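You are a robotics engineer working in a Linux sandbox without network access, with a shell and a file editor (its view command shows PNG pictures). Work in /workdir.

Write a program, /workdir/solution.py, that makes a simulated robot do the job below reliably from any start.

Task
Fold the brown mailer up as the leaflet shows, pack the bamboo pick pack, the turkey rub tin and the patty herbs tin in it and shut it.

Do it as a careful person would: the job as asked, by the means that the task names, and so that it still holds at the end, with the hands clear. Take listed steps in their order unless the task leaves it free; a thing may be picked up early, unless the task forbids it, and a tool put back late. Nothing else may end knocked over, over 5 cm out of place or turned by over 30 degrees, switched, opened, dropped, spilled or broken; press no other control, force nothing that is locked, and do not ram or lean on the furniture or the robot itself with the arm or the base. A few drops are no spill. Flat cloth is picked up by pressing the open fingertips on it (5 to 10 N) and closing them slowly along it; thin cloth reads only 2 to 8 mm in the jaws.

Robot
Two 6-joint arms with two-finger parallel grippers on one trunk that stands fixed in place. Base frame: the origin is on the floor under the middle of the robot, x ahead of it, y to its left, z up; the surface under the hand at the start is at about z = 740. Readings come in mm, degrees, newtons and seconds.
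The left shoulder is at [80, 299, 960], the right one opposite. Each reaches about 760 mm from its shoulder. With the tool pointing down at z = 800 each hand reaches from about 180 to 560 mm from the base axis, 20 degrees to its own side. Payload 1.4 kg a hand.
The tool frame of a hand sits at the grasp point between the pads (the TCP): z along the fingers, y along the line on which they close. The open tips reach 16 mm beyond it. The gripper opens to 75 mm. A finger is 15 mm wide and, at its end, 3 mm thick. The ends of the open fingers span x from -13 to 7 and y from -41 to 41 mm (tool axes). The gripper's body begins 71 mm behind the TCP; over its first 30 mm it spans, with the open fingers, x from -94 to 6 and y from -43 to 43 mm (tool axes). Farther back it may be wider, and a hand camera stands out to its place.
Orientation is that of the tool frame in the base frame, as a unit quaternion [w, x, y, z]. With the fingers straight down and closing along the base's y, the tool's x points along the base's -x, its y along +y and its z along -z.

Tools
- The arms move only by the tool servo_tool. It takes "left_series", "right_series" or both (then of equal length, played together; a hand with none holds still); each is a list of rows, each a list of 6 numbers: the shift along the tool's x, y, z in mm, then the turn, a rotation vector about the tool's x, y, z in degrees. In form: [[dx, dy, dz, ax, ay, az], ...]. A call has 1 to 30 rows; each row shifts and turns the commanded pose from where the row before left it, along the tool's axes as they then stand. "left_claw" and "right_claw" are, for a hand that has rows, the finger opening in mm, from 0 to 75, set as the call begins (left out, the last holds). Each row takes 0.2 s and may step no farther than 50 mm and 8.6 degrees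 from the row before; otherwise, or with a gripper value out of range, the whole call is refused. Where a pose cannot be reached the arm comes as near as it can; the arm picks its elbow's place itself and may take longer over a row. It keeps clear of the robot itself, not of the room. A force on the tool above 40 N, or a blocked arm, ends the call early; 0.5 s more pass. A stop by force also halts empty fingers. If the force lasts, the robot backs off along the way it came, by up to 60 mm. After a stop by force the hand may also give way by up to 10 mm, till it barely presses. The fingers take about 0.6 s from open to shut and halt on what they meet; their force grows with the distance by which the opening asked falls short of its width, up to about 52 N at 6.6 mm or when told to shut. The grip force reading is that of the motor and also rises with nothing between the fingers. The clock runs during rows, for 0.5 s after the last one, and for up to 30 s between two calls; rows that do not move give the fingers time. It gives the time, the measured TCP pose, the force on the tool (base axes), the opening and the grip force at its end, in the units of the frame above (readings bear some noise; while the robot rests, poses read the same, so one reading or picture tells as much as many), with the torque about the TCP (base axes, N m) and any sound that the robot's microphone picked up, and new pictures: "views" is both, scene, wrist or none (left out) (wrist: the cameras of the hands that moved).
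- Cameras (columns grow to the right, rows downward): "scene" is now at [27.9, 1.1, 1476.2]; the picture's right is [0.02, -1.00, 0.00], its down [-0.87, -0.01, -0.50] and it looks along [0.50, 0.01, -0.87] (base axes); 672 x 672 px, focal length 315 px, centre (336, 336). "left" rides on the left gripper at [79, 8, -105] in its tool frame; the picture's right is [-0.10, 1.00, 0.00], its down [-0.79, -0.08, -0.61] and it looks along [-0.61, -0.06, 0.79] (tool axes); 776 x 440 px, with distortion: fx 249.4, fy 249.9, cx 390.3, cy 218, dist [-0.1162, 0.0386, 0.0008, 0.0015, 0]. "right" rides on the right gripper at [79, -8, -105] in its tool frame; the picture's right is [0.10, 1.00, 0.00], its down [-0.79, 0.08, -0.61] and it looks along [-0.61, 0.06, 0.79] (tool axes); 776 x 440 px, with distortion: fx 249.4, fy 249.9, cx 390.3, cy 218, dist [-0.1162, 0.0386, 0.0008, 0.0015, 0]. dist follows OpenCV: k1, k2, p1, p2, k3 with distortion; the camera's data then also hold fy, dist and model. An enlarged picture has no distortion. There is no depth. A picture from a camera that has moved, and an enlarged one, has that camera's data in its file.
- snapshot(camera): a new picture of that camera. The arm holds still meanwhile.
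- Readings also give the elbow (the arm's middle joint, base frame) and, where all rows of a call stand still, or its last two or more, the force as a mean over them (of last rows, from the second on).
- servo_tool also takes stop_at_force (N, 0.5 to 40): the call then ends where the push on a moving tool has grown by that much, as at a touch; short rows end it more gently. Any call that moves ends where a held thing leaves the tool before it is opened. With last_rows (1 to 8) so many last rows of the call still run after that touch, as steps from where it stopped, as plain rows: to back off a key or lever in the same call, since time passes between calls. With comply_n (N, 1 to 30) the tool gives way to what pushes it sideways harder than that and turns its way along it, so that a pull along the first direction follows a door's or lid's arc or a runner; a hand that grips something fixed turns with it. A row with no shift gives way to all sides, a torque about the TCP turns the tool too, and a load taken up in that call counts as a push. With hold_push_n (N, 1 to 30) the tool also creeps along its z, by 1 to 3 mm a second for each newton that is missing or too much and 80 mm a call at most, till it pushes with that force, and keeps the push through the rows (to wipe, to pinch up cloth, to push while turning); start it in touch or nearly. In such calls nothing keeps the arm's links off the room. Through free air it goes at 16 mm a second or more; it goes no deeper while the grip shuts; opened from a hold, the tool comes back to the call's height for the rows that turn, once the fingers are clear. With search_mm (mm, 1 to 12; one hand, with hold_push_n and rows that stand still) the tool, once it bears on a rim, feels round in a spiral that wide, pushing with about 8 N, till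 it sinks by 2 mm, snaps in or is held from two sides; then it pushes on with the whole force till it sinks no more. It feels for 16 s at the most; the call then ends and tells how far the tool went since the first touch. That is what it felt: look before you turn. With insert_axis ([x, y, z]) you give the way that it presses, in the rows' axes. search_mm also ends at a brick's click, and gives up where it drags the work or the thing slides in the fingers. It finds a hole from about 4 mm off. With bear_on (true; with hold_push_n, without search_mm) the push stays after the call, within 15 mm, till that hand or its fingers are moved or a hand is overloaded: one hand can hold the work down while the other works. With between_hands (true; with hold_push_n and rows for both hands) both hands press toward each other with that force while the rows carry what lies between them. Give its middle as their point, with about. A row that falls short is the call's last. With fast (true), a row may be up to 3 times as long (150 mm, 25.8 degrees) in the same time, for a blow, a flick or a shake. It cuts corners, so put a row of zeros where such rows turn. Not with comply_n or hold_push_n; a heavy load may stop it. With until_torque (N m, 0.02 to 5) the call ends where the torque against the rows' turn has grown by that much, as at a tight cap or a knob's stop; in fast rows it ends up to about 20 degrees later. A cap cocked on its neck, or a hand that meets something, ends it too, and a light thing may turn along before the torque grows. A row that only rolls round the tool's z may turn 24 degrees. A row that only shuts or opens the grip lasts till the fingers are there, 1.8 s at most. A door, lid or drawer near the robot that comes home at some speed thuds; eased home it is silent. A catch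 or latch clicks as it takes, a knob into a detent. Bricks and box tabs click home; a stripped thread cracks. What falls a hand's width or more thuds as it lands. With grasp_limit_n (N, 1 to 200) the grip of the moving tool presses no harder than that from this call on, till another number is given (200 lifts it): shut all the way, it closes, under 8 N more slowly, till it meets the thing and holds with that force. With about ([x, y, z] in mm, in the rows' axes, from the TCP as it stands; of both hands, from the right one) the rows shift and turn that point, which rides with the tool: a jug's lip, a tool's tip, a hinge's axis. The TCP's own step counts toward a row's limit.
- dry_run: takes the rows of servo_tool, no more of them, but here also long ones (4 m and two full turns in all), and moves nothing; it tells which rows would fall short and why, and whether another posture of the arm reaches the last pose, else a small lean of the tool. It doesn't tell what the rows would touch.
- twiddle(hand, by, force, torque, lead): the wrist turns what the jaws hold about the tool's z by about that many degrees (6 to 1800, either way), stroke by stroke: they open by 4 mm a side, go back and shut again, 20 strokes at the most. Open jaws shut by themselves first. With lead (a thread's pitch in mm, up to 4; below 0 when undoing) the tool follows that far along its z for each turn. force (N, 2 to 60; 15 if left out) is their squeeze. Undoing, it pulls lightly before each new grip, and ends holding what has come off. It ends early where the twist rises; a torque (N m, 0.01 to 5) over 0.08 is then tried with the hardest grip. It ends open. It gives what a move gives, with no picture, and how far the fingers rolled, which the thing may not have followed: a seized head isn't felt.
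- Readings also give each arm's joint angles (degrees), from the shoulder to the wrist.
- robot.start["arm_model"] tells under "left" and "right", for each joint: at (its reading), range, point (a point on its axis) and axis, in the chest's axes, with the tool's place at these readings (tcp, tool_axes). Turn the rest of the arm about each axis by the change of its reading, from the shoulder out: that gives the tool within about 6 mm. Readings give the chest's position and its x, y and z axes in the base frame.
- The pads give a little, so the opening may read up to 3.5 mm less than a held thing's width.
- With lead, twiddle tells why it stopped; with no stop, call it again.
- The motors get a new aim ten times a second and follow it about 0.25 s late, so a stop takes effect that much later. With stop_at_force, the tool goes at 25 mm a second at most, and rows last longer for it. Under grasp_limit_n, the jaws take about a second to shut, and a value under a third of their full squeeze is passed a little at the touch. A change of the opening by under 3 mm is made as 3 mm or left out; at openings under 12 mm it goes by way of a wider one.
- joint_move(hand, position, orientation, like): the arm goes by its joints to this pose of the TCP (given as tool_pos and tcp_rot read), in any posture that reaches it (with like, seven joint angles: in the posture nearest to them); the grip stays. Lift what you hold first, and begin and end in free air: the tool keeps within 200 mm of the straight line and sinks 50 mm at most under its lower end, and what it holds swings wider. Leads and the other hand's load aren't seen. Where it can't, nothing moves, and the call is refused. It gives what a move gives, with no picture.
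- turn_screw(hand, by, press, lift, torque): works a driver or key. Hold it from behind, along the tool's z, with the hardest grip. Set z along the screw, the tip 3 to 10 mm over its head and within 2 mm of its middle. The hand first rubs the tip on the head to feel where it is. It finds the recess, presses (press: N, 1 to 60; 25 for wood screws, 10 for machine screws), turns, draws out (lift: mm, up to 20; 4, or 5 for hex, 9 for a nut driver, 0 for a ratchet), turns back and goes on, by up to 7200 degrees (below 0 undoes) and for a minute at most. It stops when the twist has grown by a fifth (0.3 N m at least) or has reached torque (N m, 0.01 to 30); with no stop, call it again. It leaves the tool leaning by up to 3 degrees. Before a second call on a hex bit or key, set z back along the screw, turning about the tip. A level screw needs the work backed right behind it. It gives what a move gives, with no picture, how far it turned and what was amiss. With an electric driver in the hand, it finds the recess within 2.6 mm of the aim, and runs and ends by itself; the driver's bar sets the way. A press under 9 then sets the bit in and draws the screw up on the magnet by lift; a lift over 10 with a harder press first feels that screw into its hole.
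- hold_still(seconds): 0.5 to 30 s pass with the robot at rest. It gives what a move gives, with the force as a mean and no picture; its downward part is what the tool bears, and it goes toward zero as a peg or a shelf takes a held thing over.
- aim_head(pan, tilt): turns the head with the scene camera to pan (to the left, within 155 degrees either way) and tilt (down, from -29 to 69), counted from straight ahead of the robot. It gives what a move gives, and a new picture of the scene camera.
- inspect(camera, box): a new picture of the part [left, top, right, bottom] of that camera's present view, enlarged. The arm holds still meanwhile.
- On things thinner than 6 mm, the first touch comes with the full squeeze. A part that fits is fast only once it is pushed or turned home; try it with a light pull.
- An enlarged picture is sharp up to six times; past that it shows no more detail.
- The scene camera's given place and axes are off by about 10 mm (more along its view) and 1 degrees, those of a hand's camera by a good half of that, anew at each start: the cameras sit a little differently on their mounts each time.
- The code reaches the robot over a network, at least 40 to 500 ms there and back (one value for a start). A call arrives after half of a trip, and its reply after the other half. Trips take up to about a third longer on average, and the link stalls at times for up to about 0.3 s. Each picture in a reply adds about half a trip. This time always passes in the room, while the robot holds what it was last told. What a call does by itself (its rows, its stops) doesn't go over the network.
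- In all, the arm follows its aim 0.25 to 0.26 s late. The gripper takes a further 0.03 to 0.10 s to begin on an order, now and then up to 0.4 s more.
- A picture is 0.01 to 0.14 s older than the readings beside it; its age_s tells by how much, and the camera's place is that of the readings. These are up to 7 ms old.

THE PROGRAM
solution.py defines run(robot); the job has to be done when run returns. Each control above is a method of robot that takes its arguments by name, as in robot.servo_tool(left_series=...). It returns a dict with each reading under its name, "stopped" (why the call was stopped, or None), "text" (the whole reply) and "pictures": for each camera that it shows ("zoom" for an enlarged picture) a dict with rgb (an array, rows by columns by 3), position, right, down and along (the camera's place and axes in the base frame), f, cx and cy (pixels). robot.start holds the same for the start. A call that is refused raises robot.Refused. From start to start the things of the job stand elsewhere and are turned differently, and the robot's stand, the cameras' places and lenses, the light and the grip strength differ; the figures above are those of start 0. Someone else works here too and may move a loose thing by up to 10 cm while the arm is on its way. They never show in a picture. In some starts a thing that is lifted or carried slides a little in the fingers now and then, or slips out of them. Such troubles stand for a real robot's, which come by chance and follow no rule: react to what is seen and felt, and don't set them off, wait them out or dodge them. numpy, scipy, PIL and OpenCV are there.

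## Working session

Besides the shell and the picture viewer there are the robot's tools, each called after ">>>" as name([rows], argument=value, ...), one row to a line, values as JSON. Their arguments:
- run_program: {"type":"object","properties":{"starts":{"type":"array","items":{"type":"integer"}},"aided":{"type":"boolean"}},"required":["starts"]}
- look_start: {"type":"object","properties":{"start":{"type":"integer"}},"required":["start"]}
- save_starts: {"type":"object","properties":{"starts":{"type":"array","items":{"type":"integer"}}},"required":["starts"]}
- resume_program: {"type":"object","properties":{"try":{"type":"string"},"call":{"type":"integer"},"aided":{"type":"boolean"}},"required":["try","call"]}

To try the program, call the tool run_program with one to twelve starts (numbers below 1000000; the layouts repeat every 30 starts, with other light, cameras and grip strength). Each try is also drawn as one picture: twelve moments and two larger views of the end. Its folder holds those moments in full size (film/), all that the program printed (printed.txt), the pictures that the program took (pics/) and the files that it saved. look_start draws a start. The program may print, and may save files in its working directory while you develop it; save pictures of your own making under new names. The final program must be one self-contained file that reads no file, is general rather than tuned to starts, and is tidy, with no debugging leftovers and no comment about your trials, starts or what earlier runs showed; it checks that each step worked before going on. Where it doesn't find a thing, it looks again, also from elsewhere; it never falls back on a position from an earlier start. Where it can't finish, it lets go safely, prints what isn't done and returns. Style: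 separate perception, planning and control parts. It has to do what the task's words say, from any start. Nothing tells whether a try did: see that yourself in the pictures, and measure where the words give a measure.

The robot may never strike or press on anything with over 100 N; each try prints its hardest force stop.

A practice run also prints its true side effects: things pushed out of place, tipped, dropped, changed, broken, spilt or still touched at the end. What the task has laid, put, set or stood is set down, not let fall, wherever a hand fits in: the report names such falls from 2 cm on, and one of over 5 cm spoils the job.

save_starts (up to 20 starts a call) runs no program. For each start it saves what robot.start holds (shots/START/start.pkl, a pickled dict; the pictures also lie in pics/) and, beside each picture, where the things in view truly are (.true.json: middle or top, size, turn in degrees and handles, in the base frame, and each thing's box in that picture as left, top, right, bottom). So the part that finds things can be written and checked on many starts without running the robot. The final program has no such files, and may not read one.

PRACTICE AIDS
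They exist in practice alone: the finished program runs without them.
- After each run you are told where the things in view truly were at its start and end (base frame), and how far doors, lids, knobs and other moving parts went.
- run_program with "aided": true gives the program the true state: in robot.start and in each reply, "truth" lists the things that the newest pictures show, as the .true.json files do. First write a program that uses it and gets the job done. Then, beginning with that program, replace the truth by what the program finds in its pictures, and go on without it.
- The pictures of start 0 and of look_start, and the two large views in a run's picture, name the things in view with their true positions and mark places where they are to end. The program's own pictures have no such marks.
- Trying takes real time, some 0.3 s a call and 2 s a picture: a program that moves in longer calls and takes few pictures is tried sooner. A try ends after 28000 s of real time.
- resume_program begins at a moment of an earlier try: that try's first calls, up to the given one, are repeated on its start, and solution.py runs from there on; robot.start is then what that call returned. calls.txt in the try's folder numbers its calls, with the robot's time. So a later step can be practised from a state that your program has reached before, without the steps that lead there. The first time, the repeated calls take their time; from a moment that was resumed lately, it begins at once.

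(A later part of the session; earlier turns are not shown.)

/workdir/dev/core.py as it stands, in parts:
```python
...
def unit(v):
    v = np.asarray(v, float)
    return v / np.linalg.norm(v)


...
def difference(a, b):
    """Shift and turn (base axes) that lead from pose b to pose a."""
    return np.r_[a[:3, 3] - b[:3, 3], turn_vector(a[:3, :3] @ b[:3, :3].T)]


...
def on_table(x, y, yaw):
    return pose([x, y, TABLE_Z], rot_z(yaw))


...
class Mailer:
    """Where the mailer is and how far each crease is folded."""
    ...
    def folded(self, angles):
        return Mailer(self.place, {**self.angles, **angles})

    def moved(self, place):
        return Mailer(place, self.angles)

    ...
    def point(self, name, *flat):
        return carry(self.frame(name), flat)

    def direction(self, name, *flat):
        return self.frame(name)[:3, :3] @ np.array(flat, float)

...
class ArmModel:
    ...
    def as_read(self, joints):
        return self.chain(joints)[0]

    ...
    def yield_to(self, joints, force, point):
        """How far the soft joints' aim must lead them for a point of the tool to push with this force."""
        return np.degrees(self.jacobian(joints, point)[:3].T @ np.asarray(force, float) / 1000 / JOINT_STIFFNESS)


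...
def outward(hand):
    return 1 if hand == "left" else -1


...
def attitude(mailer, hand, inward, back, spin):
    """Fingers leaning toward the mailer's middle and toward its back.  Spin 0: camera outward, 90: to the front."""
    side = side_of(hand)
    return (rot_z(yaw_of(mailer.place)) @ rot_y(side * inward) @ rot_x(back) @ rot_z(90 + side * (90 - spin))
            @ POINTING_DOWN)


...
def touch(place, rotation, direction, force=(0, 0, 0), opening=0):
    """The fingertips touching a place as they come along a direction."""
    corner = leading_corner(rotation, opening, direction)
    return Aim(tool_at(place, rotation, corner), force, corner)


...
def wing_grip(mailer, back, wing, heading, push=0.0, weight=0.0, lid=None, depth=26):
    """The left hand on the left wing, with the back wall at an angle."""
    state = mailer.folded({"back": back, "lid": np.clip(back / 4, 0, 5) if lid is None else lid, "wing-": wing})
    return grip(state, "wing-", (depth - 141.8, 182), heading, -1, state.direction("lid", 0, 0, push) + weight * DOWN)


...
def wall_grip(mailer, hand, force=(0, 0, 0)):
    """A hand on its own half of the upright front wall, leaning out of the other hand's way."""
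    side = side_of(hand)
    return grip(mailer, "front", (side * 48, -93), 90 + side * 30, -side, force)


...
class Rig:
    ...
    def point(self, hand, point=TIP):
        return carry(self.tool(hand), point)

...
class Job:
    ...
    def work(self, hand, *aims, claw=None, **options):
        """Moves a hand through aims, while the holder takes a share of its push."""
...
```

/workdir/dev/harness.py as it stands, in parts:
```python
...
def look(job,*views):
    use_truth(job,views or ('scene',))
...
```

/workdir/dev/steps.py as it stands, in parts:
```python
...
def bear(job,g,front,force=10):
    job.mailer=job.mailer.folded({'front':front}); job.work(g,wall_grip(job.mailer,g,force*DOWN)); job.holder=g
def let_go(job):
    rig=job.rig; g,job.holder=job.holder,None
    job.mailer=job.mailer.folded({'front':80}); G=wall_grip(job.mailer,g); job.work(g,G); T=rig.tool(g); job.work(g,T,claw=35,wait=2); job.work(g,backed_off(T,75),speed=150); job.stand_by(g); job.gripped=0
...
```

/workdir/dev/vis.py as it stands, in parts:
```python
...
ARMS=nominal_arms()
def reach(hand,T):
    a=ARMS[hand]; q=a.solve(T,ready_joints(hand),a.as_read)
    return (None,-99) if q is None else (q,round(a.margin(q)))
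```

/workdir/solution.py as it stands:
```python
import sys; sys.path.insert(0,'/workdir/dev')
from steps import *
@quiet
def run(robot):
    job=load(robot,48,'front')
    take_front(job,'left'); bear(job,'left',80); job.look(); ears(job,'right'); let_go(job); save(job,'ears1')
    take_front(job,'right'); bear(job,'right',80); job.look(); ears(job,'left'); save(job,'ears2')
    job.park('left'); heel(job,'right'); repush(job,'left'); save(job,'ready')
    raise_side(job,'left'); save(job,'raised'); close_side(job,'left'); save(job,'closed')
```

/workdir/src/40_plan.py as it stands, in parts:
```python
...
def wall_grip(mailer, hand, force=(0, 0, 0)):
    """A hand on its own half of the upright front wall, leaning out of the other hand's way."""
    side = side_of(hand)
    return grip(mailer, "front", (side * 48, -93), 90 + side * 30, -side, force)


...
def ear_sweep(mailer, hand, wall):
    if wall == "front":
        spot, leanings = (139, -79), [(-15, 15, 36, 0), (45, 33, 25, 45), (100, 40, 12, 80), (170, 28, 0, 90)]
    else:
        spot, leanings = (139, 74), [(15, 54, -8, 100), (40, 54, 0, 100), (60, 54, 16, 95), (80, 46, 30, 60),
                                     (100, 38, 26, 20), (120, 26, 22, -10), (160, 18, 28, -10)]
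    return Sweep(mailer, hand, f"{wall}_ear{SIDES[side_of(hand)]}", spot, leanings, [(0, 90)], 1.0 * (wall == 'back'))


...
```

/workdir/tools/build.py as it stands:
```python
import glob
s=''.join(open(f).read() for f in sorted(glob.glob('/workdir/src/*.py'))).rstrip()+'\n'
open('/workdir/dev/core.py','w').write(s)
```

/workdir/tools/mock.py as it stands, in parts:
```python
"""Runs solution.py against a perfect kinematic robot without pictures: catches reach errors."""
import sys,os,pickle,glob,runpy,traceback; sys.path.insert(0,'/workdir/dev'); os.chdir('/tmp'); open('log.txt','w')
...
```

```bash
cd /workdir; python3 - <<'E'
p='dev/steps.py'; s=open(p).read()
s=s.replace("def let_go","def to_ears(job,g):\n    job.mailer=job.mailer.moved(on_table(420,0,-90-outward(g)*9)); job.work(g,wall_grip(job.mailer,g),speed=60); bear(job,g,80); job.look()\ndef let_go")
open(p,'w').write(s)
s=open('solution.py').read()
s=s.replace("bear(job,'left',80); job.look()","to_ears(job,'left')").replace("bear(job,'right',80); job.look()","to_ears(job,'right')")
open('solution.py','w').write(s)
E
python3 tools/mock.py | grep -v 'r:front=-2f-$' | tail -32
```

```text
160 run:6>ears:29>sweep:1090 r:front_ear+=5f-
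161 run:6>ears:29>sweep:1092 r:front_ear+=-1f-
162 run:6>ears:29>sweep:1104 r:front_ear+=5f+
165 run:6>ears:29>sweep:1090 r:back_ear+=2f+
166 run:6>ears:29>sweep:1092 r:back_ear+=2f+ r:front_ear+=3f+ GAP=14
168 run:6>ears:29>sweep:1104 r:back_ear+=4f- r:front_ear+=2f+ GAP=22
180 run:7>ears:29>sweep:1090 l:front_ear-=3f+
181 run:7>ears:29>sweep:1092 l:front_ear-=-1f+
182 run:7>ears:29>sweep:1104 l:front_ear-=5f-
185 run:7>ears:29>sweep:1090 l:back_ear-=2f-
186 run:7>ears:29>sweep:1092 l:back_ear-=2f- l:front_ear-=3f- GAP=16
188 run:7>ears:29>sweep:1104 l:back_ear-=4f+ l:front_ear-=2f-
204 run:9>raise_side:49 r:front=-2f- l:inner-=2f-
mock ok 126 s
```

```bash
cd /workdir; sed -i 's/(100, 38, 26, 20), (120, 26, 22, -10), (160, 18, 28, -10)/(100, 40, 24, 20), (120, 34, 18, -10), (160, 30, 26, -10)/; s/(side \* 48, -93), 90 + side \* 30/(side * 54, -93), 90 + side * 30/' src/40_plan.py; python3 tools/build.py;  python3 tools/mock.py | grep -v 'r:front=-2f-$' | grep -v "front_ear.=.*f.$"
```

```text
165 run:6>ears:29>sweep:1090 r:back_ear+=2f+
166 run:6>ears:29>sweep:1092 r:back_ear+=2f+ r:front_ear+=4rail
184 run:7>ears:29>sweep:1090 l:back_ear-=2f-
185 run:7>ears:29>sweep:1092 l:back_ear-=2f- l:front_ear-=4rail
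202 run:9>raise_side:49 r:front=-2f- l:inner-=2f-
mock ok 124 s
```

```bash
cd /workdir; sed -i 's/(80, 46, 30, 60),/(80, 46, 24, 60),/; s/(100, 40, 24, 20), (120, 34, 18, -10), (160, 30, 26, -10)/(100, 38, 22, 20), (120, 32, 16, -10), (160, 28, 22, -10)/' src/40_plan.py; python3 tools/build.py;  python3 tools/mock.py | grep -v 'r:front=-2f-$' | grep -v "front_ear.=.*f.$"
```

```text
165 run:6>ears:29>sweep:1090 r:back_ear+=2f+
166 run:6>ears:29>sweep:1092 r:back_ear+=2f+
184 run:7>ears:29>sweep:1090 l:back_ear-=2f-
185 run:7>ears:29>sweep:1092 l:back_ear-=2f-
202 run:9>raise_side:49 r:front=-2f- l:inner-=2f-
mock ok 123 s
```

>>> resume_program(try="048_start14", call=153, aided=true)

```text
start 14: the program ran to its end; ended at 376 s after 72 calls; force stops 0; side effects: kit front is still touched; kit left inner is still touched; picture: runs/050_start14/film.png
truly, at the start (base frame, mm): brown mailer middle [439.0, 76.0, 741.0], turned -91.0 degrees; bamboo pick pack middle [556.0, -266.0, 749.0], turned -41.0 degrees; brown mailer inside top [443.0, 76.0, 743.0], turned -91.0 degrees; turkey rub tin middle [604.0, 272.0, 750.0], turned 77.0 degrees; patty herbs tin middle [692.0, 356.0, 750.0], turned 65.0 degrees; brown mailer right front ear middle [350.0, -42.0, 741.0], turned to -0.0 degrees (shut 90.0, open 0.0); brown mailer left inner wall middle [444.0, 275.0, 741.0], turned to 0.0 degrees (shut 90.0, open 0.0); brown mailer left front ear middle [356.0, 198.0, 741.0], turned to -0.0 degrees (shut 90.0, open 0.0); brown mailer left wall top middle [443.0, 241.0, 741.0], turned to 0.0 degrees (shut 90.0, open 0.0); brown mailer right inner wall middle [434.0, -123.0, 741.0], turned to 0.0 degrees (shut 90.0, open 0.0); brown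 mailer right wall top middle [435.0, -89.0, 741.0], turned to 0.0 degrees (shut 90.0, open 0.0); brown mailer left outer wall middle [443.0, 206.0, 741.0], turned to -0.0 degrees (shut 90.0, open 0.0); brown mailer right outer wall middle [436.0, -54.0, 741.0], turned to -0.0 degrees (shut 90.0, open 0.0); brown mailer front wall middle [352.0, 78.0, 741.0], turned to -0.0 degrees (shut 90.0, open 0.0); brown mailer left back ear middle [529.0, 194.0, 741.0], turned to 0.0 degrees (shut 90.0, open 0.0); brown mailer right back ear middle [523.0, -46.0, 741.0], turned to 0.0 degrees (shut 90.0, open 0.0)
truly, at the end (base frame, mm): brown mailer middle [439.0, 1.0, 741.0], turned -90.0 degrees; bamboo pick pack middle [541.0, -288.0, 749.0], turned -16.0 degrees; brown mailer inside top [443.0, 1.0, 743.0], turned -90.0 degrees; turkey rub tin middle [556.0, 243.0, 750.0], turned 81.0 degrees; patty herbs tin middle [692.0, 356.0, 750.0], turned 65.0 degrees; brown mailer left outer wall middle [439.0, 101.0, 773.0], turned to 88.0 degrees (shut 90.0, open 0.0); brown mailer left inner wall middle [439.0, 80.0, 782.0], turned to 93.7 degrees (shut 90.0, open 0.0); brown mailer left front ear middle [406.0, 96.0, 773.0], turned to 89.2 degrees (shut 90.0, open 0.0); brown mailer left wall top middle [439.0, 99.0, 807.0], turned to 57.1 degrees (shut 90.0, open 0.0); brown mailer left back ear middle [475.0, 96.0, 775.0], turned to 89.1 degrees (shut 90.0, open 0.0); brown mailer right front ear middle [406.0, -96.0, 773.0], turned to 84.4 degrees (shut 90.0, open 0.0); brown mailer front wall middle [381.0, 1.0, 773.0], turned to 86.1 degrees (shut 90.0, open 0.0); brown mailer right outer wall middle [439.0, -129.0, 742.0], turned to 0.2 degrees (shut 90.0, open 0.0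); brown mailer right back ear middle [476.0, -98.0, 775.0], turned to 79.2 degrees (shut 90.0, open 0.0); brown mailer back wall middle [500.0, 1.0, 773.0], turned to 82.3 degrees (shut 90.0, open 0.0); brown mailer left lid wing middle [514.0, 111.0, 858.0], turned to 7.7 degrees (shut 90.0, open 0.0)
truly, parts that move: brown mailer right front ear turns from 90 (shut) to 0 (open) degrees: -0 at the start, -0.9 to 163.8 on the way, 84.4 at the end; brown mailer left inner wall turns from 90 (shut) to 0 (open) degrees: 0 at the start, 0 to 110.9 on the way, 93.7 at the end; brown mailer left front ear turns from 90 (shut) to 0 (open) degrees: -0 at the start, -0.9 to 166.5 on the way, 89.2 at the end; brown mailer left wall top turns from 90 (shut) to 0 (open) degrees: 0 at the start, 0 to 69.2 on the way, 57.1 at the end; brown mailer right inner wall turns from 90 (shut) to 0 (open) degrees: 0 at the start, 0 to 1.1 on the way, 1.1 at the end; brown mailer right wall top turns from 90 (shut) to 0 (open) degrees: 0 at the start, 0 to 1 on the way, 1 at the end; brown mailer left outer wall turns from 90 (shut) to 0 (open) degrees: -0 at the start, -0 to 90.4 on the way, 88 at the end; brown mailer right outer wall turns from 90 (shut) to 0 (open) degrees: -0 at the start, -0 to 0.3 on the way, 0.2 at the end
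```

```bash
cd /workdir; cat $(ls -d runs/* | tail -1)/log.txt | cut -c1-150
```

```text
  155 at l off [ 0.3 -0.4 -0.7] push [0.1 0.2 0.3] w 45.1 t=251
  156 grip l off [1.7 1.8 0.3] push [-0.4 -0.4  0.9] w 2.4 59.0 t=253
   T 159 [421.3  -0.8] -99.1  front=80 front_ear-=-1 back=74 back_ear-=-5 inner+=1 wing-=11 front_ear+=-1 lid=-5
  162 swept r off [-0.3 -6.9  0.4] push [-1.  -0.8 -0.8] w 0.0 lag -8 t=264
   T 163 [423.3   0.7] -98.1  front_ear+=164 front=79 front_ear-=-1 rim+=1 back_ear+=-5 back=74 inner+=1 back_ear-=-5
   T 166 [422.9   0.7] -98.5  front=79 front_ear-=-1 back=74 back_ear-=-5 front_ear+=85 inner+=1 wing-=11 rim+=1
  169 swept r off [ 3.6  0.  -0. ] push [-1.6  2.2 -2.4] w 0.0 lag 2 t=280
   T 170 [422.2   0.4] -98.8  back_ear+=154 front=79 front_ear-=-1 back=72 front_ear+=84 rim+=1 lid=-5
   T 173 [422.3   0.6] -98.7  front=79 front_ear-=-1 back=72 back_ear-=-5 front_ear+=84 inner+=1 wing-=11 rim+=1
CHECKPOINT ears1 call 177
  180 at r off [ 0.2 -0.8  0.2] push [-1.   0.6 -1.7] w 44.8 t=296
  181 grip r off [-1.8  1.4  1.9] push [-1.   0.6 -1.9] w 2.4 59.6 t=298
   T 184 [424.   -0.5] -81.6  front_ear+=84 front=79 back_ear+=79 rim+=1 back=71 inner+=1 wing-=11 front_ear-=-1
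  187 swept l off [ 1.7 -8.2 -0.1] push [-0.1 -0.9  0.1] w 0.0 lag -10 t=309
   T 188 [425.8  -1.3] -82.4  front_ear-=166 front_ear+=84 front=79 back_ear+=79 back_ear-=-5 back=71 rim+=1
   T 191 [425.1  -1.4] -82.0  front_ear+=84 front=79 back_ear+=79 rim+=1 back=71 front_ear-=86 inner+=1
  194 swept l off [-0.9  2.7 -0.9] push [0.1 0.9 0.2] w 0.0 lag -3 t=324
   T 195 [424.7  -1. ] -81.7  back_ear-=159 front_ear+=84 front=79 back=74 front_ear-=86 wing-=10 back_ear+=79 lid=-6
   T 198 [424.5  -1.2] -81.7  front_ear+=84 front=79 back_ear+=79 rim+=1 back=74 front_ear-=86 inner+=1
CHECKPOINT ears2 call 198
  201 heeled r off [ 3.  -4.5 -2.2] push [-0.1  0.5 -3. ] w 2.4 t=337
   T 201 box [428.0, -7.0, 810.0] -85 tilt 44 rfe=84 fw=78 rbe=79 rwt=1 bw=74 lfe=85 riw=1 l=-6 lbe=82 
   T 204 [425.5  -4.6] -90.6  front_ear+=84 front=86 back_ear+=79 rim+=1 back=73 inner+=1 front_ear-=85 lid=-6 back_ear-=82
  207 ear l off [-0.5  3.5  0.1] push [0.2 0.2 0.1] w 2.4 t=349
   T 207 box [440.0, 1.0, 741.0] -90 tilt 0 lbe=82 rfe=84 fw=86 low=18 lfe=85 llw=8 bw=71 rbe=79 
  208 up l off [ 1.1  0.4 -0.5] push [-0.3 -2.4 -2.4] w 2.4 t=351
   T 208 box [439.0, 1.0, 741.0] -90 tilt 0 lbe=88 rfe=84 low=18 lfe=85 fw=86 llw=8 rbe=79 bw=89 
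   T 213 [425.3  -4.6] -90.4  front_ear+=84 front=86 back_ear+=79 rim+=1 back=82 inner+=1 front_ear-=85 lid=-6
CHECKPOINT ready call 213
  216 raised l off [ 3.9 -1.5 -0.6] push [0.4 0.4 0.6] w 0.0 t=364
   T 217 [425.2  -4.4] -90.3  inner-=6 front_ear+=84 rim-=7 front=86 wing-=8 outer-=87 front_ear-=89 back_ear-=89 back_ear+=79 rim+=1 lid=-6
CHECKPOINT raised call 217
  218 open l off [7.  1.9 2.9] push [ 0.8  0.5 -1.9] w 74.8 t=366
   T 218 box [439.0, 1.0, 741.0] -90 tilt 0 liw=14 lwt=35 rfe=84 fw=86 low=90 lfe=90 llw=8 lbe=90 rbe=79 rwt=1 l=-6 
  219 122 l off [-5.6  0.4 -4.7] push [-2.  -0.7 -1.2] w 74.8 t=369
   T 219 box [439.0, 1.0, 741.0] -90 tilt 0 lwt=63 low=90 liw=70 lfe=90 lbe=90 rfe=84 fw=86 llw=8 rbe=79 bw=82 rwt=1 
  220 40 l off [ 2.4 -4.6 -5.5] push [-1.1 -0.2 -0.6] w 57.2 t=370
   T 220 box [439.0, 1.0, 741.0] -90 tilt 0 low=88 liw=83 lfe=89 lwt=68 lbe=89 rfe=84 fw=86 rbe=79 bw=82 llw=8 rwt=1 
  221 22 l off [ 3.  -5.3 -5.3] push [-1.1  0.1 -0.9] w 43.5 t=371
   T 221 box [439.0, 1.0, 741.0] -90 tilt 0 low=89 liw=91 lfe=89 lwt=68 lbe=89 rfe=84 fw=86 rbe=79 bw=82 llw=8 rwt=1 
  222 pinch l off [-0.4 -6.1 -7.2] push [-0.7 -0.3 -0.1] w 9.2 19.1 t=373
   T 222 box [439.0, 1.0, 741.0] -90 tilt 0 low=90 liw=111 lfe=90 lwt=69 lbe=90 rfe=84 fw=86 rbe=79 bw=82 llw=8 rwt=1 
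  223 hard l off [-0.9 -6.7 -6.4] push [-0.7 -0.1 -5.8] w 8.9 17.2 t=374
   T 224 [425.3  -4.6] -90.5  outer-=90 inner-=111 front_ear-=90 rim-=69 back_ear-=90 front_ear+=84 front=86 back_ear+=79 back=82 wing-=8
   T 225 box [439.0, 1.0, 741.0] -90 tilt 0 low=88 liw=94 lfe=89 lwt=57 lbe=89 rfe=84 fw=86 rbe=79 bw=82 llw=8 
CHECKPOINT closed call 225
```

```bash
cd /workdir
cat > /tmp/t.py <<'E'
import sys; sys.path.insert(0,'/workdir/dev')
from opt import *
a=ARMS['right']
for pl in ((425,-50,-79),(425,-100,-79),(420,-140,-79),(400,-100,-79),(420,-100,-90)):
  m=Mailer(on_table(*pl)); o=f'{pl} L:'
  for b,w,l in ((118,-3,4),(138,-13,4),(160,-20,0),(160,-3,-44),(98,10,-12),(58,35,-12)):
    q,mg=reach('left',wing_grip(m,b,w,-36,lid=l,depth=30).tool); o+=f' {mg}'
  print(o); o='   '
  st=m.folded({'back':150}); n=st.direction('back',0,0,1)
  for l in ((25,-8,0),(12,-8,0),(0,-8,0),(-10,-8,0),(12,5,0),(12,-15,0),(10,-15,90),(10,-5,150)):
    A=touch(st.point('back',65,112,0),attitude(m,'right',*l),n); q,mg=reach('right',A.tool)
    if q is None: o+=f' {l}:-'; continue
    y=a.yield_to(q,25*unit(n+1.5*DOWN),A.point); d=difference(a.as_read(q+y),a.as_read(q))
    o+=f' {l}:{np.linalg.norm(d[:3]):.0f}mm/{np.linalg.norm(d[3:]):.0f}d'
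  print(o, y.round(1))
E
python3 /tmp/t.py; grep -l "blocked" runs/*/log.txt runs/*/calls.txt 2>/dev/null
```

```text
(425, -50, -79) L: 29 17 4 26 48 35
    (25, -8, 0):99mm/17d (12, -8, 0):93mm/15d (0, -8, 0):90mm/14d (-10, -8, 0):92mm/13d (12, 5, 0):127mm/24d (12, -15, 0):82mm/10d (10, -15, 90):84mm/6d (10, -5, 150):100mm/17d [ 0.4  7.8  4.6  1.5  9.9 -1.3]
(425, -100, -79) L: 35 25 14 33 52 37
    (25, -8, 0):91mm/16d (12, -8, 0):89mm/15d (0, -8, 0):87mm/14d (-10, -8, 0):89mm/14d (12, 5, 0):124mm/24d (12, -15, 0):77mm/10d (10, -15, 90):80mm/5d (10, -5, 150):92mm/16d [ 0.2  7.4  4.4  0.3  9.9 -1.3]
(420, -140, -79) L: 40 32 21 38 56 38
    (25, -8, 0):85mm/15d (12, -8, 0):85mm/14d (0, -8, 0):85mm/14d (-10, -8, 0):87mm/15d (12, 5, 0):122mm/24d (12, -15, 0):73mm/9d (10, -15, 90):76mm/4d (10, -5, 150):86mm/14d [ 0.1  7.1  4.3 -0.7  9.8 -1.3]
(400, -100, -79) L: 30 21 12 28 53 44
    (25, -8, 0):87mm/15d (12, -8, 0):84mm/14d (0, -8, 0):82mm/14d (-10, -8, 0):83mm/13d (12, 5, 0):120mm/24d (12, -15, 0):71mm/9d (10, -15, 90):73mm/5d (10, -5, 150):87mm/15d [ 0.2  7.   4.3  0.4  9.9 -1.3]
(420, -100, -90) L: 42 28 13 39 44 -99
    (25, -8, 0):94mm/17d (12, -8, 0):85mm/14d (0, -8, 0):80mm/13d (-10, -8, 0):81mm/12d (12, 5, 0):120mm/23d (12, -15, 0):73mm/10d (10, -15, 90):75mm/7d (10, -5, 150):94mm/17d [ 0.5  7.1  4.5  2.3  9.9 -1.3]
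runs/030_start14/log.txt
runs/034_start14/log.txt
runs/036_start14/log.txt
runs/038_start14/log.txt
```

```bash
cd /workdir; ls; ls src dev tools runs | head -120; wc -l src/*.py dev/*.py tools/*.py
```

```text
dev
pics
runs
shots
solution.py
src
start0
tools
dev:
__pycache__
card0.py
core.py
exp_back.py
harness.py
kin.py
lib0.py
old
opt.py
steps.py
vis.py

runs:
003_start21
004_start14
005_start14
006_start14
007_start14
008_start14
009_start14
010_start14
011_start14
012_start14
013_start14
014_start14
015_start14
016_start14
017_start14
018_start14
019_start14
019_start21
020_start14
020_start21
021_start14
021_start21
022_start14
023_start14
024_start14
025_start14
026_start14
027_start14
028_start14
029_start14
030_start14
031_start14
032_start14
033_start14
034_start14
035_start14
036_start14
037_start14
038_start14
039_start14
040_start14
041_start14
042_start14
043_start14
044_start14
045_start14
046_start14
047_start14
048_start14
049_start14
050_start14

src:
00_head.py
10_geometry.py
20_mailer.py
22_arm.py
30_camera.py
32_blank.py
40_plan.py
50_control.py
60_job.py

tools:
build.py
mock.py
mock_check.py
mont.py
    17 src/00_head.py
   102 src/10_geometry.py
   110 src/20_mailer.py
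   100 src/22_arm.py
    83 src/30_camera.py
   158 src/32_blank.py
   247 src/40_plan.py
   177 src/50_control.py
   115 src/60_job.py
    54 dev/card0.py
  1107 dev/core.py
    23 dev/exp_back.py
    98 dev/harness.py
    30 dev/kin.py
    45 dev/lib0.py
    64 dev/opt.py
    59 dev/steps.py
    80 dev/vis.py
     3 tools/build.py
    36 tools/mock.py
    40 tools/mock_check.py
    15 tools/mont.py
  2763 total
```

```bash
cd /workdir; cat solution.py
```

```text
import sys; sys.path.insert(0,'/workdir/dev')
from steps import *
@quiet
def run(robot):
    job=load(robot,48,'front')
    take_front(job,'left'); to_ears(job,'left'); ears(job,'right'); let_go(job); save(job,'ears1')
    take_front(job,'right'); to_ears(job,'right'); ears(job,'left'); save(job,'ears2')
    job.park('left'); heel(job,'right'); repush(job,'left'); save(job,'ready')
    raise_side(job,'left'); save(job,'raised'); close_side(job,'left'); save(job,'closed')
```

```bash
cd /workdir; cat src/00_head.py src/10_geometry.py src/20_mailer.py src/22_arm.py
```

```text
"""Folds a roll-end mailer from its flat blank, packs three things into it and shuts it.

Lengths are in mm, angles in degrees, forces in N.  Poses are 4 x 4 matrices.
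"""
import cv2
import numpy as np
from scipy.ndimage import map_coordinates
from scipy.spatial.transform import Rotation

TABLE_Z = 740.0
HANDS = ("left", "right")


class Trouble(Exception):
    """A step did not work and can't be repaired where it was noticed."""


# ======================================================================================
# Geometry
# ======================================================================================

def unit(v):
    v = np.asarray(v, float)
    return v / np.linalg.norm(v)


def cos(degrees):
    return np.cos(np.radians(degrees))


def sin(degrees):
    return np.sin(np.radians(degrees))


def wrap(degrees):
    return (degrees + 180.0) % 360.0 - 180.0


def turn(vector):
    """Rotation matrix of a rotation vector in degrees."""
    return cv2.Rodrigues(np.radians(np.asarray(vector, float)))[0]


def turn_vector(matrix):
    return np.degrees(Rotation.from_matrix(matrix[:3, :3]).as_rotvec())


def rot_x(angle):
    return turn([angle, 0, 0])


def rot_y(angle):
    return turn([0, angle, 0])


def rot_z(angle):
    return turn([0, 0, angle])


def pose(position=(0, 0, 0), rotation=np.eye(3)):
    matrix = np.eye(4)
    matrix[:3, :3] = rotation
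    matrix[:3, 3] = position
    return matrix


def twist(six):
    return pose(six[:3], turn(six[3:]))


def about(point, rotation):
    """The pose that turns things about a point."""
    return pose(point - rotation @ point, rotation)


def inverse(matrix):
    return pose(-matrix[:3, :3].T @ matrix[:3, 3], matrix[:3, :3].T)


def carry(matrix, points):
    return np.asarray(points, float) @ matrix[:3, :3].T + matrix[:3, 3]


def shifted(matrix, shift):
    return pose(matrix[:3, 3] + shift, matrix[:3, :3])


def difference(a, b):
    """Shift and turn (base axes) that lead from pose b to pose a."""
    return np.r_[a[:3, 3] - b[:3, 3], turn_vector(a[:3, :3] @ b[:3, :3].T)]


def blend(a, b, share):
    step = difference(b, a) * share
    return pose(a[:3, 3] + step[:3], turn(step[3:]) @ a[:3, :3])


def yaw_of(matrix):
    return np.degrees(np.arctan2(matrix[1, 0], matrix[0, 0]))


def on_table(x, y, yaw):
    return pose([x, y, TABLE_Z], rot_z(yaw))


def minimise(misses, values, rounds, outliers=None, nudge=1e-3):
    """Gauss-Newton on a vector of misses; the first `outliers` of them count less once they pass 1."""
    values = np.array(values, float)
    for _ in range(rounds):
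        miss = misses(values)
        slopes = np.stack([(misses(values + nudge * axis) - miss) / nudge for axis in np.eye(len(values))], 1)
        weight = np.ones(len(miss))
        if outliers:
            weight[:outliers] = 1 / (1 + miss[:outliers] ** 2)
        weighted = slopes.T * weight
        values -= np.linalg.solve(weighted @ slopes + 1e-9 * np.eye(len(values)), weighted @ miss)
    return values


# ======================================================================================
# Models: the mailer
#
# Mailer frame: origin under the middle of its floor, x to its right, y to its lid, z up.
# Panels are named by kind, with "+" or "-" for the side of x on which they lie.
# ======================================================================================

CARD = 3.0
HALF_DEPTH = 56.4
HALF_LENGTH = 98.2
WALL = 63.0
EAR_X = 95.0
WING_X = 87.0
LID = 109.5


class Panel:
    """A flat piece of the blank.  Its outline runs anticlockwise; cut edges are the free ones."""

    def __init__(self, parent, pivot, axis, outline, joined):
        self.parent = parent
        self.pivot = np.array([*pivot, CARD / 2])
        self.axis = np.array([*axis, 0.0])
        self.outline = np.array(outline, float)
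        self.joined = set(joined)

    def mirrored(self, flip_x):
        """The same panel on the other side of the y axis (flip_x) or of the x axis."""
        flip = np.array([-1, 1] if flip_x else [1, -1])
        count = len(self.outline)
        return Panel(self.parent, self.pivot[:2] * flip, -self.axis[:2] * flip, (self.outline * flip)[::-1],
                     [(count - 2 - edge) % count for edge in self.joined])


def _both_halves(half):
    return half + [(-x, y) for x, y in half[::-1]]


def _build_panels():
    notch = [(4, -109.2), (8.5, -112.5), (11, -119.4)]
    corner = [(83, 264), (81.3, 272.6), (76.4, 280), (69, 284.8), (60.5, 286.5)]
    panels = {
        "floor": Panel(None, (0, 0), (1, 0), _both_halves([(98.2, -56.4), (98.2, 56.4)]), range(4)),
        "front": Panel("floor", (0, -56.4), (-1, 0), _both_halves(notch + [(96, -119.4), (96, -56.4)]), [3, 4, 5]),
        "back": Panel("floor", (0, 56.4), (1, 0), _both_halves([(96, 56.4), (96, 119.5)]), range(4)),
        "lid": Panel("back", (0, 119.5), (1, 0), _both_halves([(88.3, 119.5), (88.3, 229)]), range(4)),
        "tuck": Panel("lid", (0, 229), (1, 0), _both_halves([(83, 229)] + corner), [11]),
    }
    back_ear = Panel("back", (95, 0), (0, -1),
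                     [(95, 59.3), (144.5, 59.3), (148.3, 63), (148.3, 101), (123, 115.3), (95, 117.4)], [5])
    front_ear = back_ear.mirrored(flip_x=False)
    front_ear.parent = "front"
    right_side = {
        "back_ear": back_ear,
        "front_ear": front_ear,
        "outer": Panel("floor", (98.2, 0), (0, -1), [(98.2, -58), (162.2, -58), (162.2, 58), (98.2, 58)], [1, 3]),
        "rim": Panel("outer+", (161.2, 0), (0, -1), [(161.2, -53.6), (168, -53.6), (168, 53.6), (161.2, 53.6)], [1, 3]),
        "inner": Panel("rim+", (168, 0), (0, -1), [(168, -53.6), (230.2, -51.3), (230.2, 51.3), (168, 53.6)], [3]),
        "wing": Panel("lid", (87, 0), (0, -1),
                      [(87, 122), (97, 123.3), (110, 129.8), (122, 140.5), (133, 154.2), (141.8, 168), (141.8, 203.8),
                       (87, 223.3)], [7]),
    }
    for name, panel in right_side.items():
        panels[name + "+"] = panel
        panels[name + "-"] = panel.mirrored(flip_x=True)
        panels[name + "-"].parent = panel.parent.replace("+", "-")
    return panels


PANELS = _build_panels()
SIDES = {1: "+", -1: "-"}


class Mailer:
    """Where the mailer is and how far each crease is folded."""

    def __init__(self, place, angles=None):
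        self.place = place
        self.angles = {name: 0.0 for name in PANELS if name != "floor"}
        self.angles.update(angles or {})

    def folded(self, angles):
        return Mailer(self.place, {**self.angles, **angles})

    def moved(self, place):
        return Mailer(place, self.angles)

    def frame(self, name):
        """The pose that takes a panel's points from the flat blank to the base frame."""
        panel = PANELS[name]
        if panel.parent is None:
            return self.place
        return self.frame(panel.parent) @ about(panel.pivot, turn(panel.axis * self.angles[name]))

    def point(self, name, *flat):
        return carry(self.frame(name), flat)

    def direction(self, name, *flat):
        return self.frame(name)[:3, :3] @ np.array(flat, float)

    def rocked(self, tilt):
        """The mailer rocked back over its back crease, so that its front is in the air."""
        return self.moved(self.place @ about(PANELS["back"].pivot, rot_x(-tilt)))

    def heeled(self, side, tilt):
        """The mailer heeled over to a side, whose outer wall stays flat on the table."""
        outer = "outer" + SIDES[side]
        return self.moved(self.place @ about(PANELS[outer].pivot, rot_y(side * tilt))).folded({outer: tilt})


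# ======================================================================================
# Models: the arms
# ======================================================================================

JOINTS = [0, 1, 3, 4, 5, 6]
TIP = np.array([0.0, 0.0, 16.0])
POINTING_DOWN = np.diag([-1.0, 1.0, -1.0])
JOINT_STIFFNESS = np.array([80.0, 80.0, 80.0, 10.0, 10.0, 10.0])
FRICTION_LEAD = np.array([0.12, 0.26, 0.17, 0.11, 0.15, 0.14])


def read_pose(reply, hand):
    w, x, y, z = reply[hand + "_tcp_rot"]
    return pose(reply[hand + "_tool_pos"], Rotation.from_quat([x, y, z, w]).as_matrix())


def read_joints(reply, hand):
    return np.array(reply[hand + "_joint angles"], float)[JOINTS]


class ArmModel:
    """Kinematics of one arm: as its motors read it, and as it truly stands.

    The true pose adds joint offsets, sag under the arm's weight and a shift of its foot.
    These, with the seat of the hand camera, are the `errors` that the calibration finds.
    """

    SPREAD = np.r_[[2, 2.5, 2.5, 5, 3, 3], [0.15, 0.25, 1.0, 1.0], [3, 3, 3, 0.5, 0.5, 0.5], [5, 5, 5, 0.6, 0.6, 0.6]]

    def __init__(self, description, chest, camera_seat):
        self.zero = np.array(description["at"], float)[JOINTS]
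        self.limits = np.array(description["range"], float)[JOINTS]
        self.points = np.array(description["point"], float)[JOINTS] + chest
        self.axes = np.array([unit(description["axis"][joint]) for joint in JOINTS])
        self.tool = pose(np.array(description["tcp"]) + chest,
                         Rotation.from_matrix(np.array(description["tool_axes"]).T).as_matrix())
        self.camera_seat = camera_seat
        self.errors = np.zeros(len(self.SPREAD))

    def chain(self, joints):
        """Tool pose, and a point and the axis of each joint, at these readings."""
        rotation, shift = np.eye(3), np.zeros(3)
        points, axes = np.empty((6, 3)), np.empty((6, 3))
        for i in range(6):
            points[i], axes[i] = rotation @ self.points[i] + shift, rotation @ self.axes[i]
            rotation = rotation @ turn(self.axes[i] * (joints[i] - self.zero[i]))
            shift = points[i] - rotation @ self.points[i]
        return pose(shift, rotation) @ self.tool, points, axes

    def as_read(self, joints):
        return self.chain(joints)[0]

    def jacobian(self, joints, point=(0, 0, 0)):
        tool, points, axes = self.chain(joints)
        return np.vstack([np.cross(axes, carry(tool, point) - points).T, axes.T])

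    def weight_torques(self, joints):
        """Torques (N m) of the arm's own weight on joints 2 to 5."""
        tool, points, axes = self.chain(joints)
        centres = np.array([(points[1] + points[2]) / 2, (points[2] + points[3]) / 2, points[4], points[5],
                            carry(tool, [-35, 0, -95])])
        weights = np.array([1.3, 1.0, 0.45, 0.4, 0.7]) * 9.81e-3
        arms = [weights[i - 1:] @ (centres[i - 1:] - points[i]) for i in range(1, 5)]
        return np.array([axis[1] * arm[0] - axis[0] * arm[1] for axis, arm in zip(axes[1:5], arms)])

    def truly(self, joints, errors=None, torques=None):
        errors = self.errors if errors is None else errors
        bent = joints + errors[:6]
        bent[1:5] += errors[6:10] * (self.weight_torques(joints) if torques is None else torques)
        foot = pose(errors[10:13]) @ about(self.points[0], turn(errors[13:16]))
        return foot @ self.as_read(bent)

    def seat(self, errors=None):
        """Pose of the hand camera in the tool frame."""
        return self.camera_seat @ twist((self.errors if errors is None else errors)[16:22])

    def solve(self, goal, joints, forward=None):
        """Joint readings near `joints` that bring the tool to the goal, or None."""
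        forward = forward or self.truly
        joints = np.array(joints, float)
        scale = np.array([1, 1, 1, 200, 200, 200.0])
        for _ in range(40):
            miss = difference(goal, forward(joints))
            miss = np.r_[miss[:3], np.radians(miss[3:])] * scale
            if np.linalg.norm(miss) < 0.05:
                return joints
            jacobian = self.jacobian(joints) * scale[:, None]
            step = np.degrees(np.linalg.solve(jacobian.T @ jacobian + 25 * np.eye(6), jacobian.T @ miss))
            joints += step * min(1.0, 20 / np.abs(step).max())
        return None

    def margin(self, joints):
        """How far the joint nearest to its limit is from it."""
        return min((joints - self.limits[:, 0]).min(), (self.limits[:, 1] - joints).min())

    def yield_to(self, joints, force, point):
        """How far the soft joints' aim must lead them for a point of the tool to push with this force."""
        return np.degrees(self.jacobian(joints, point)[:3].T @ np.asarray(force, float) / 1000 / JOINT_STIFFNESS)
```

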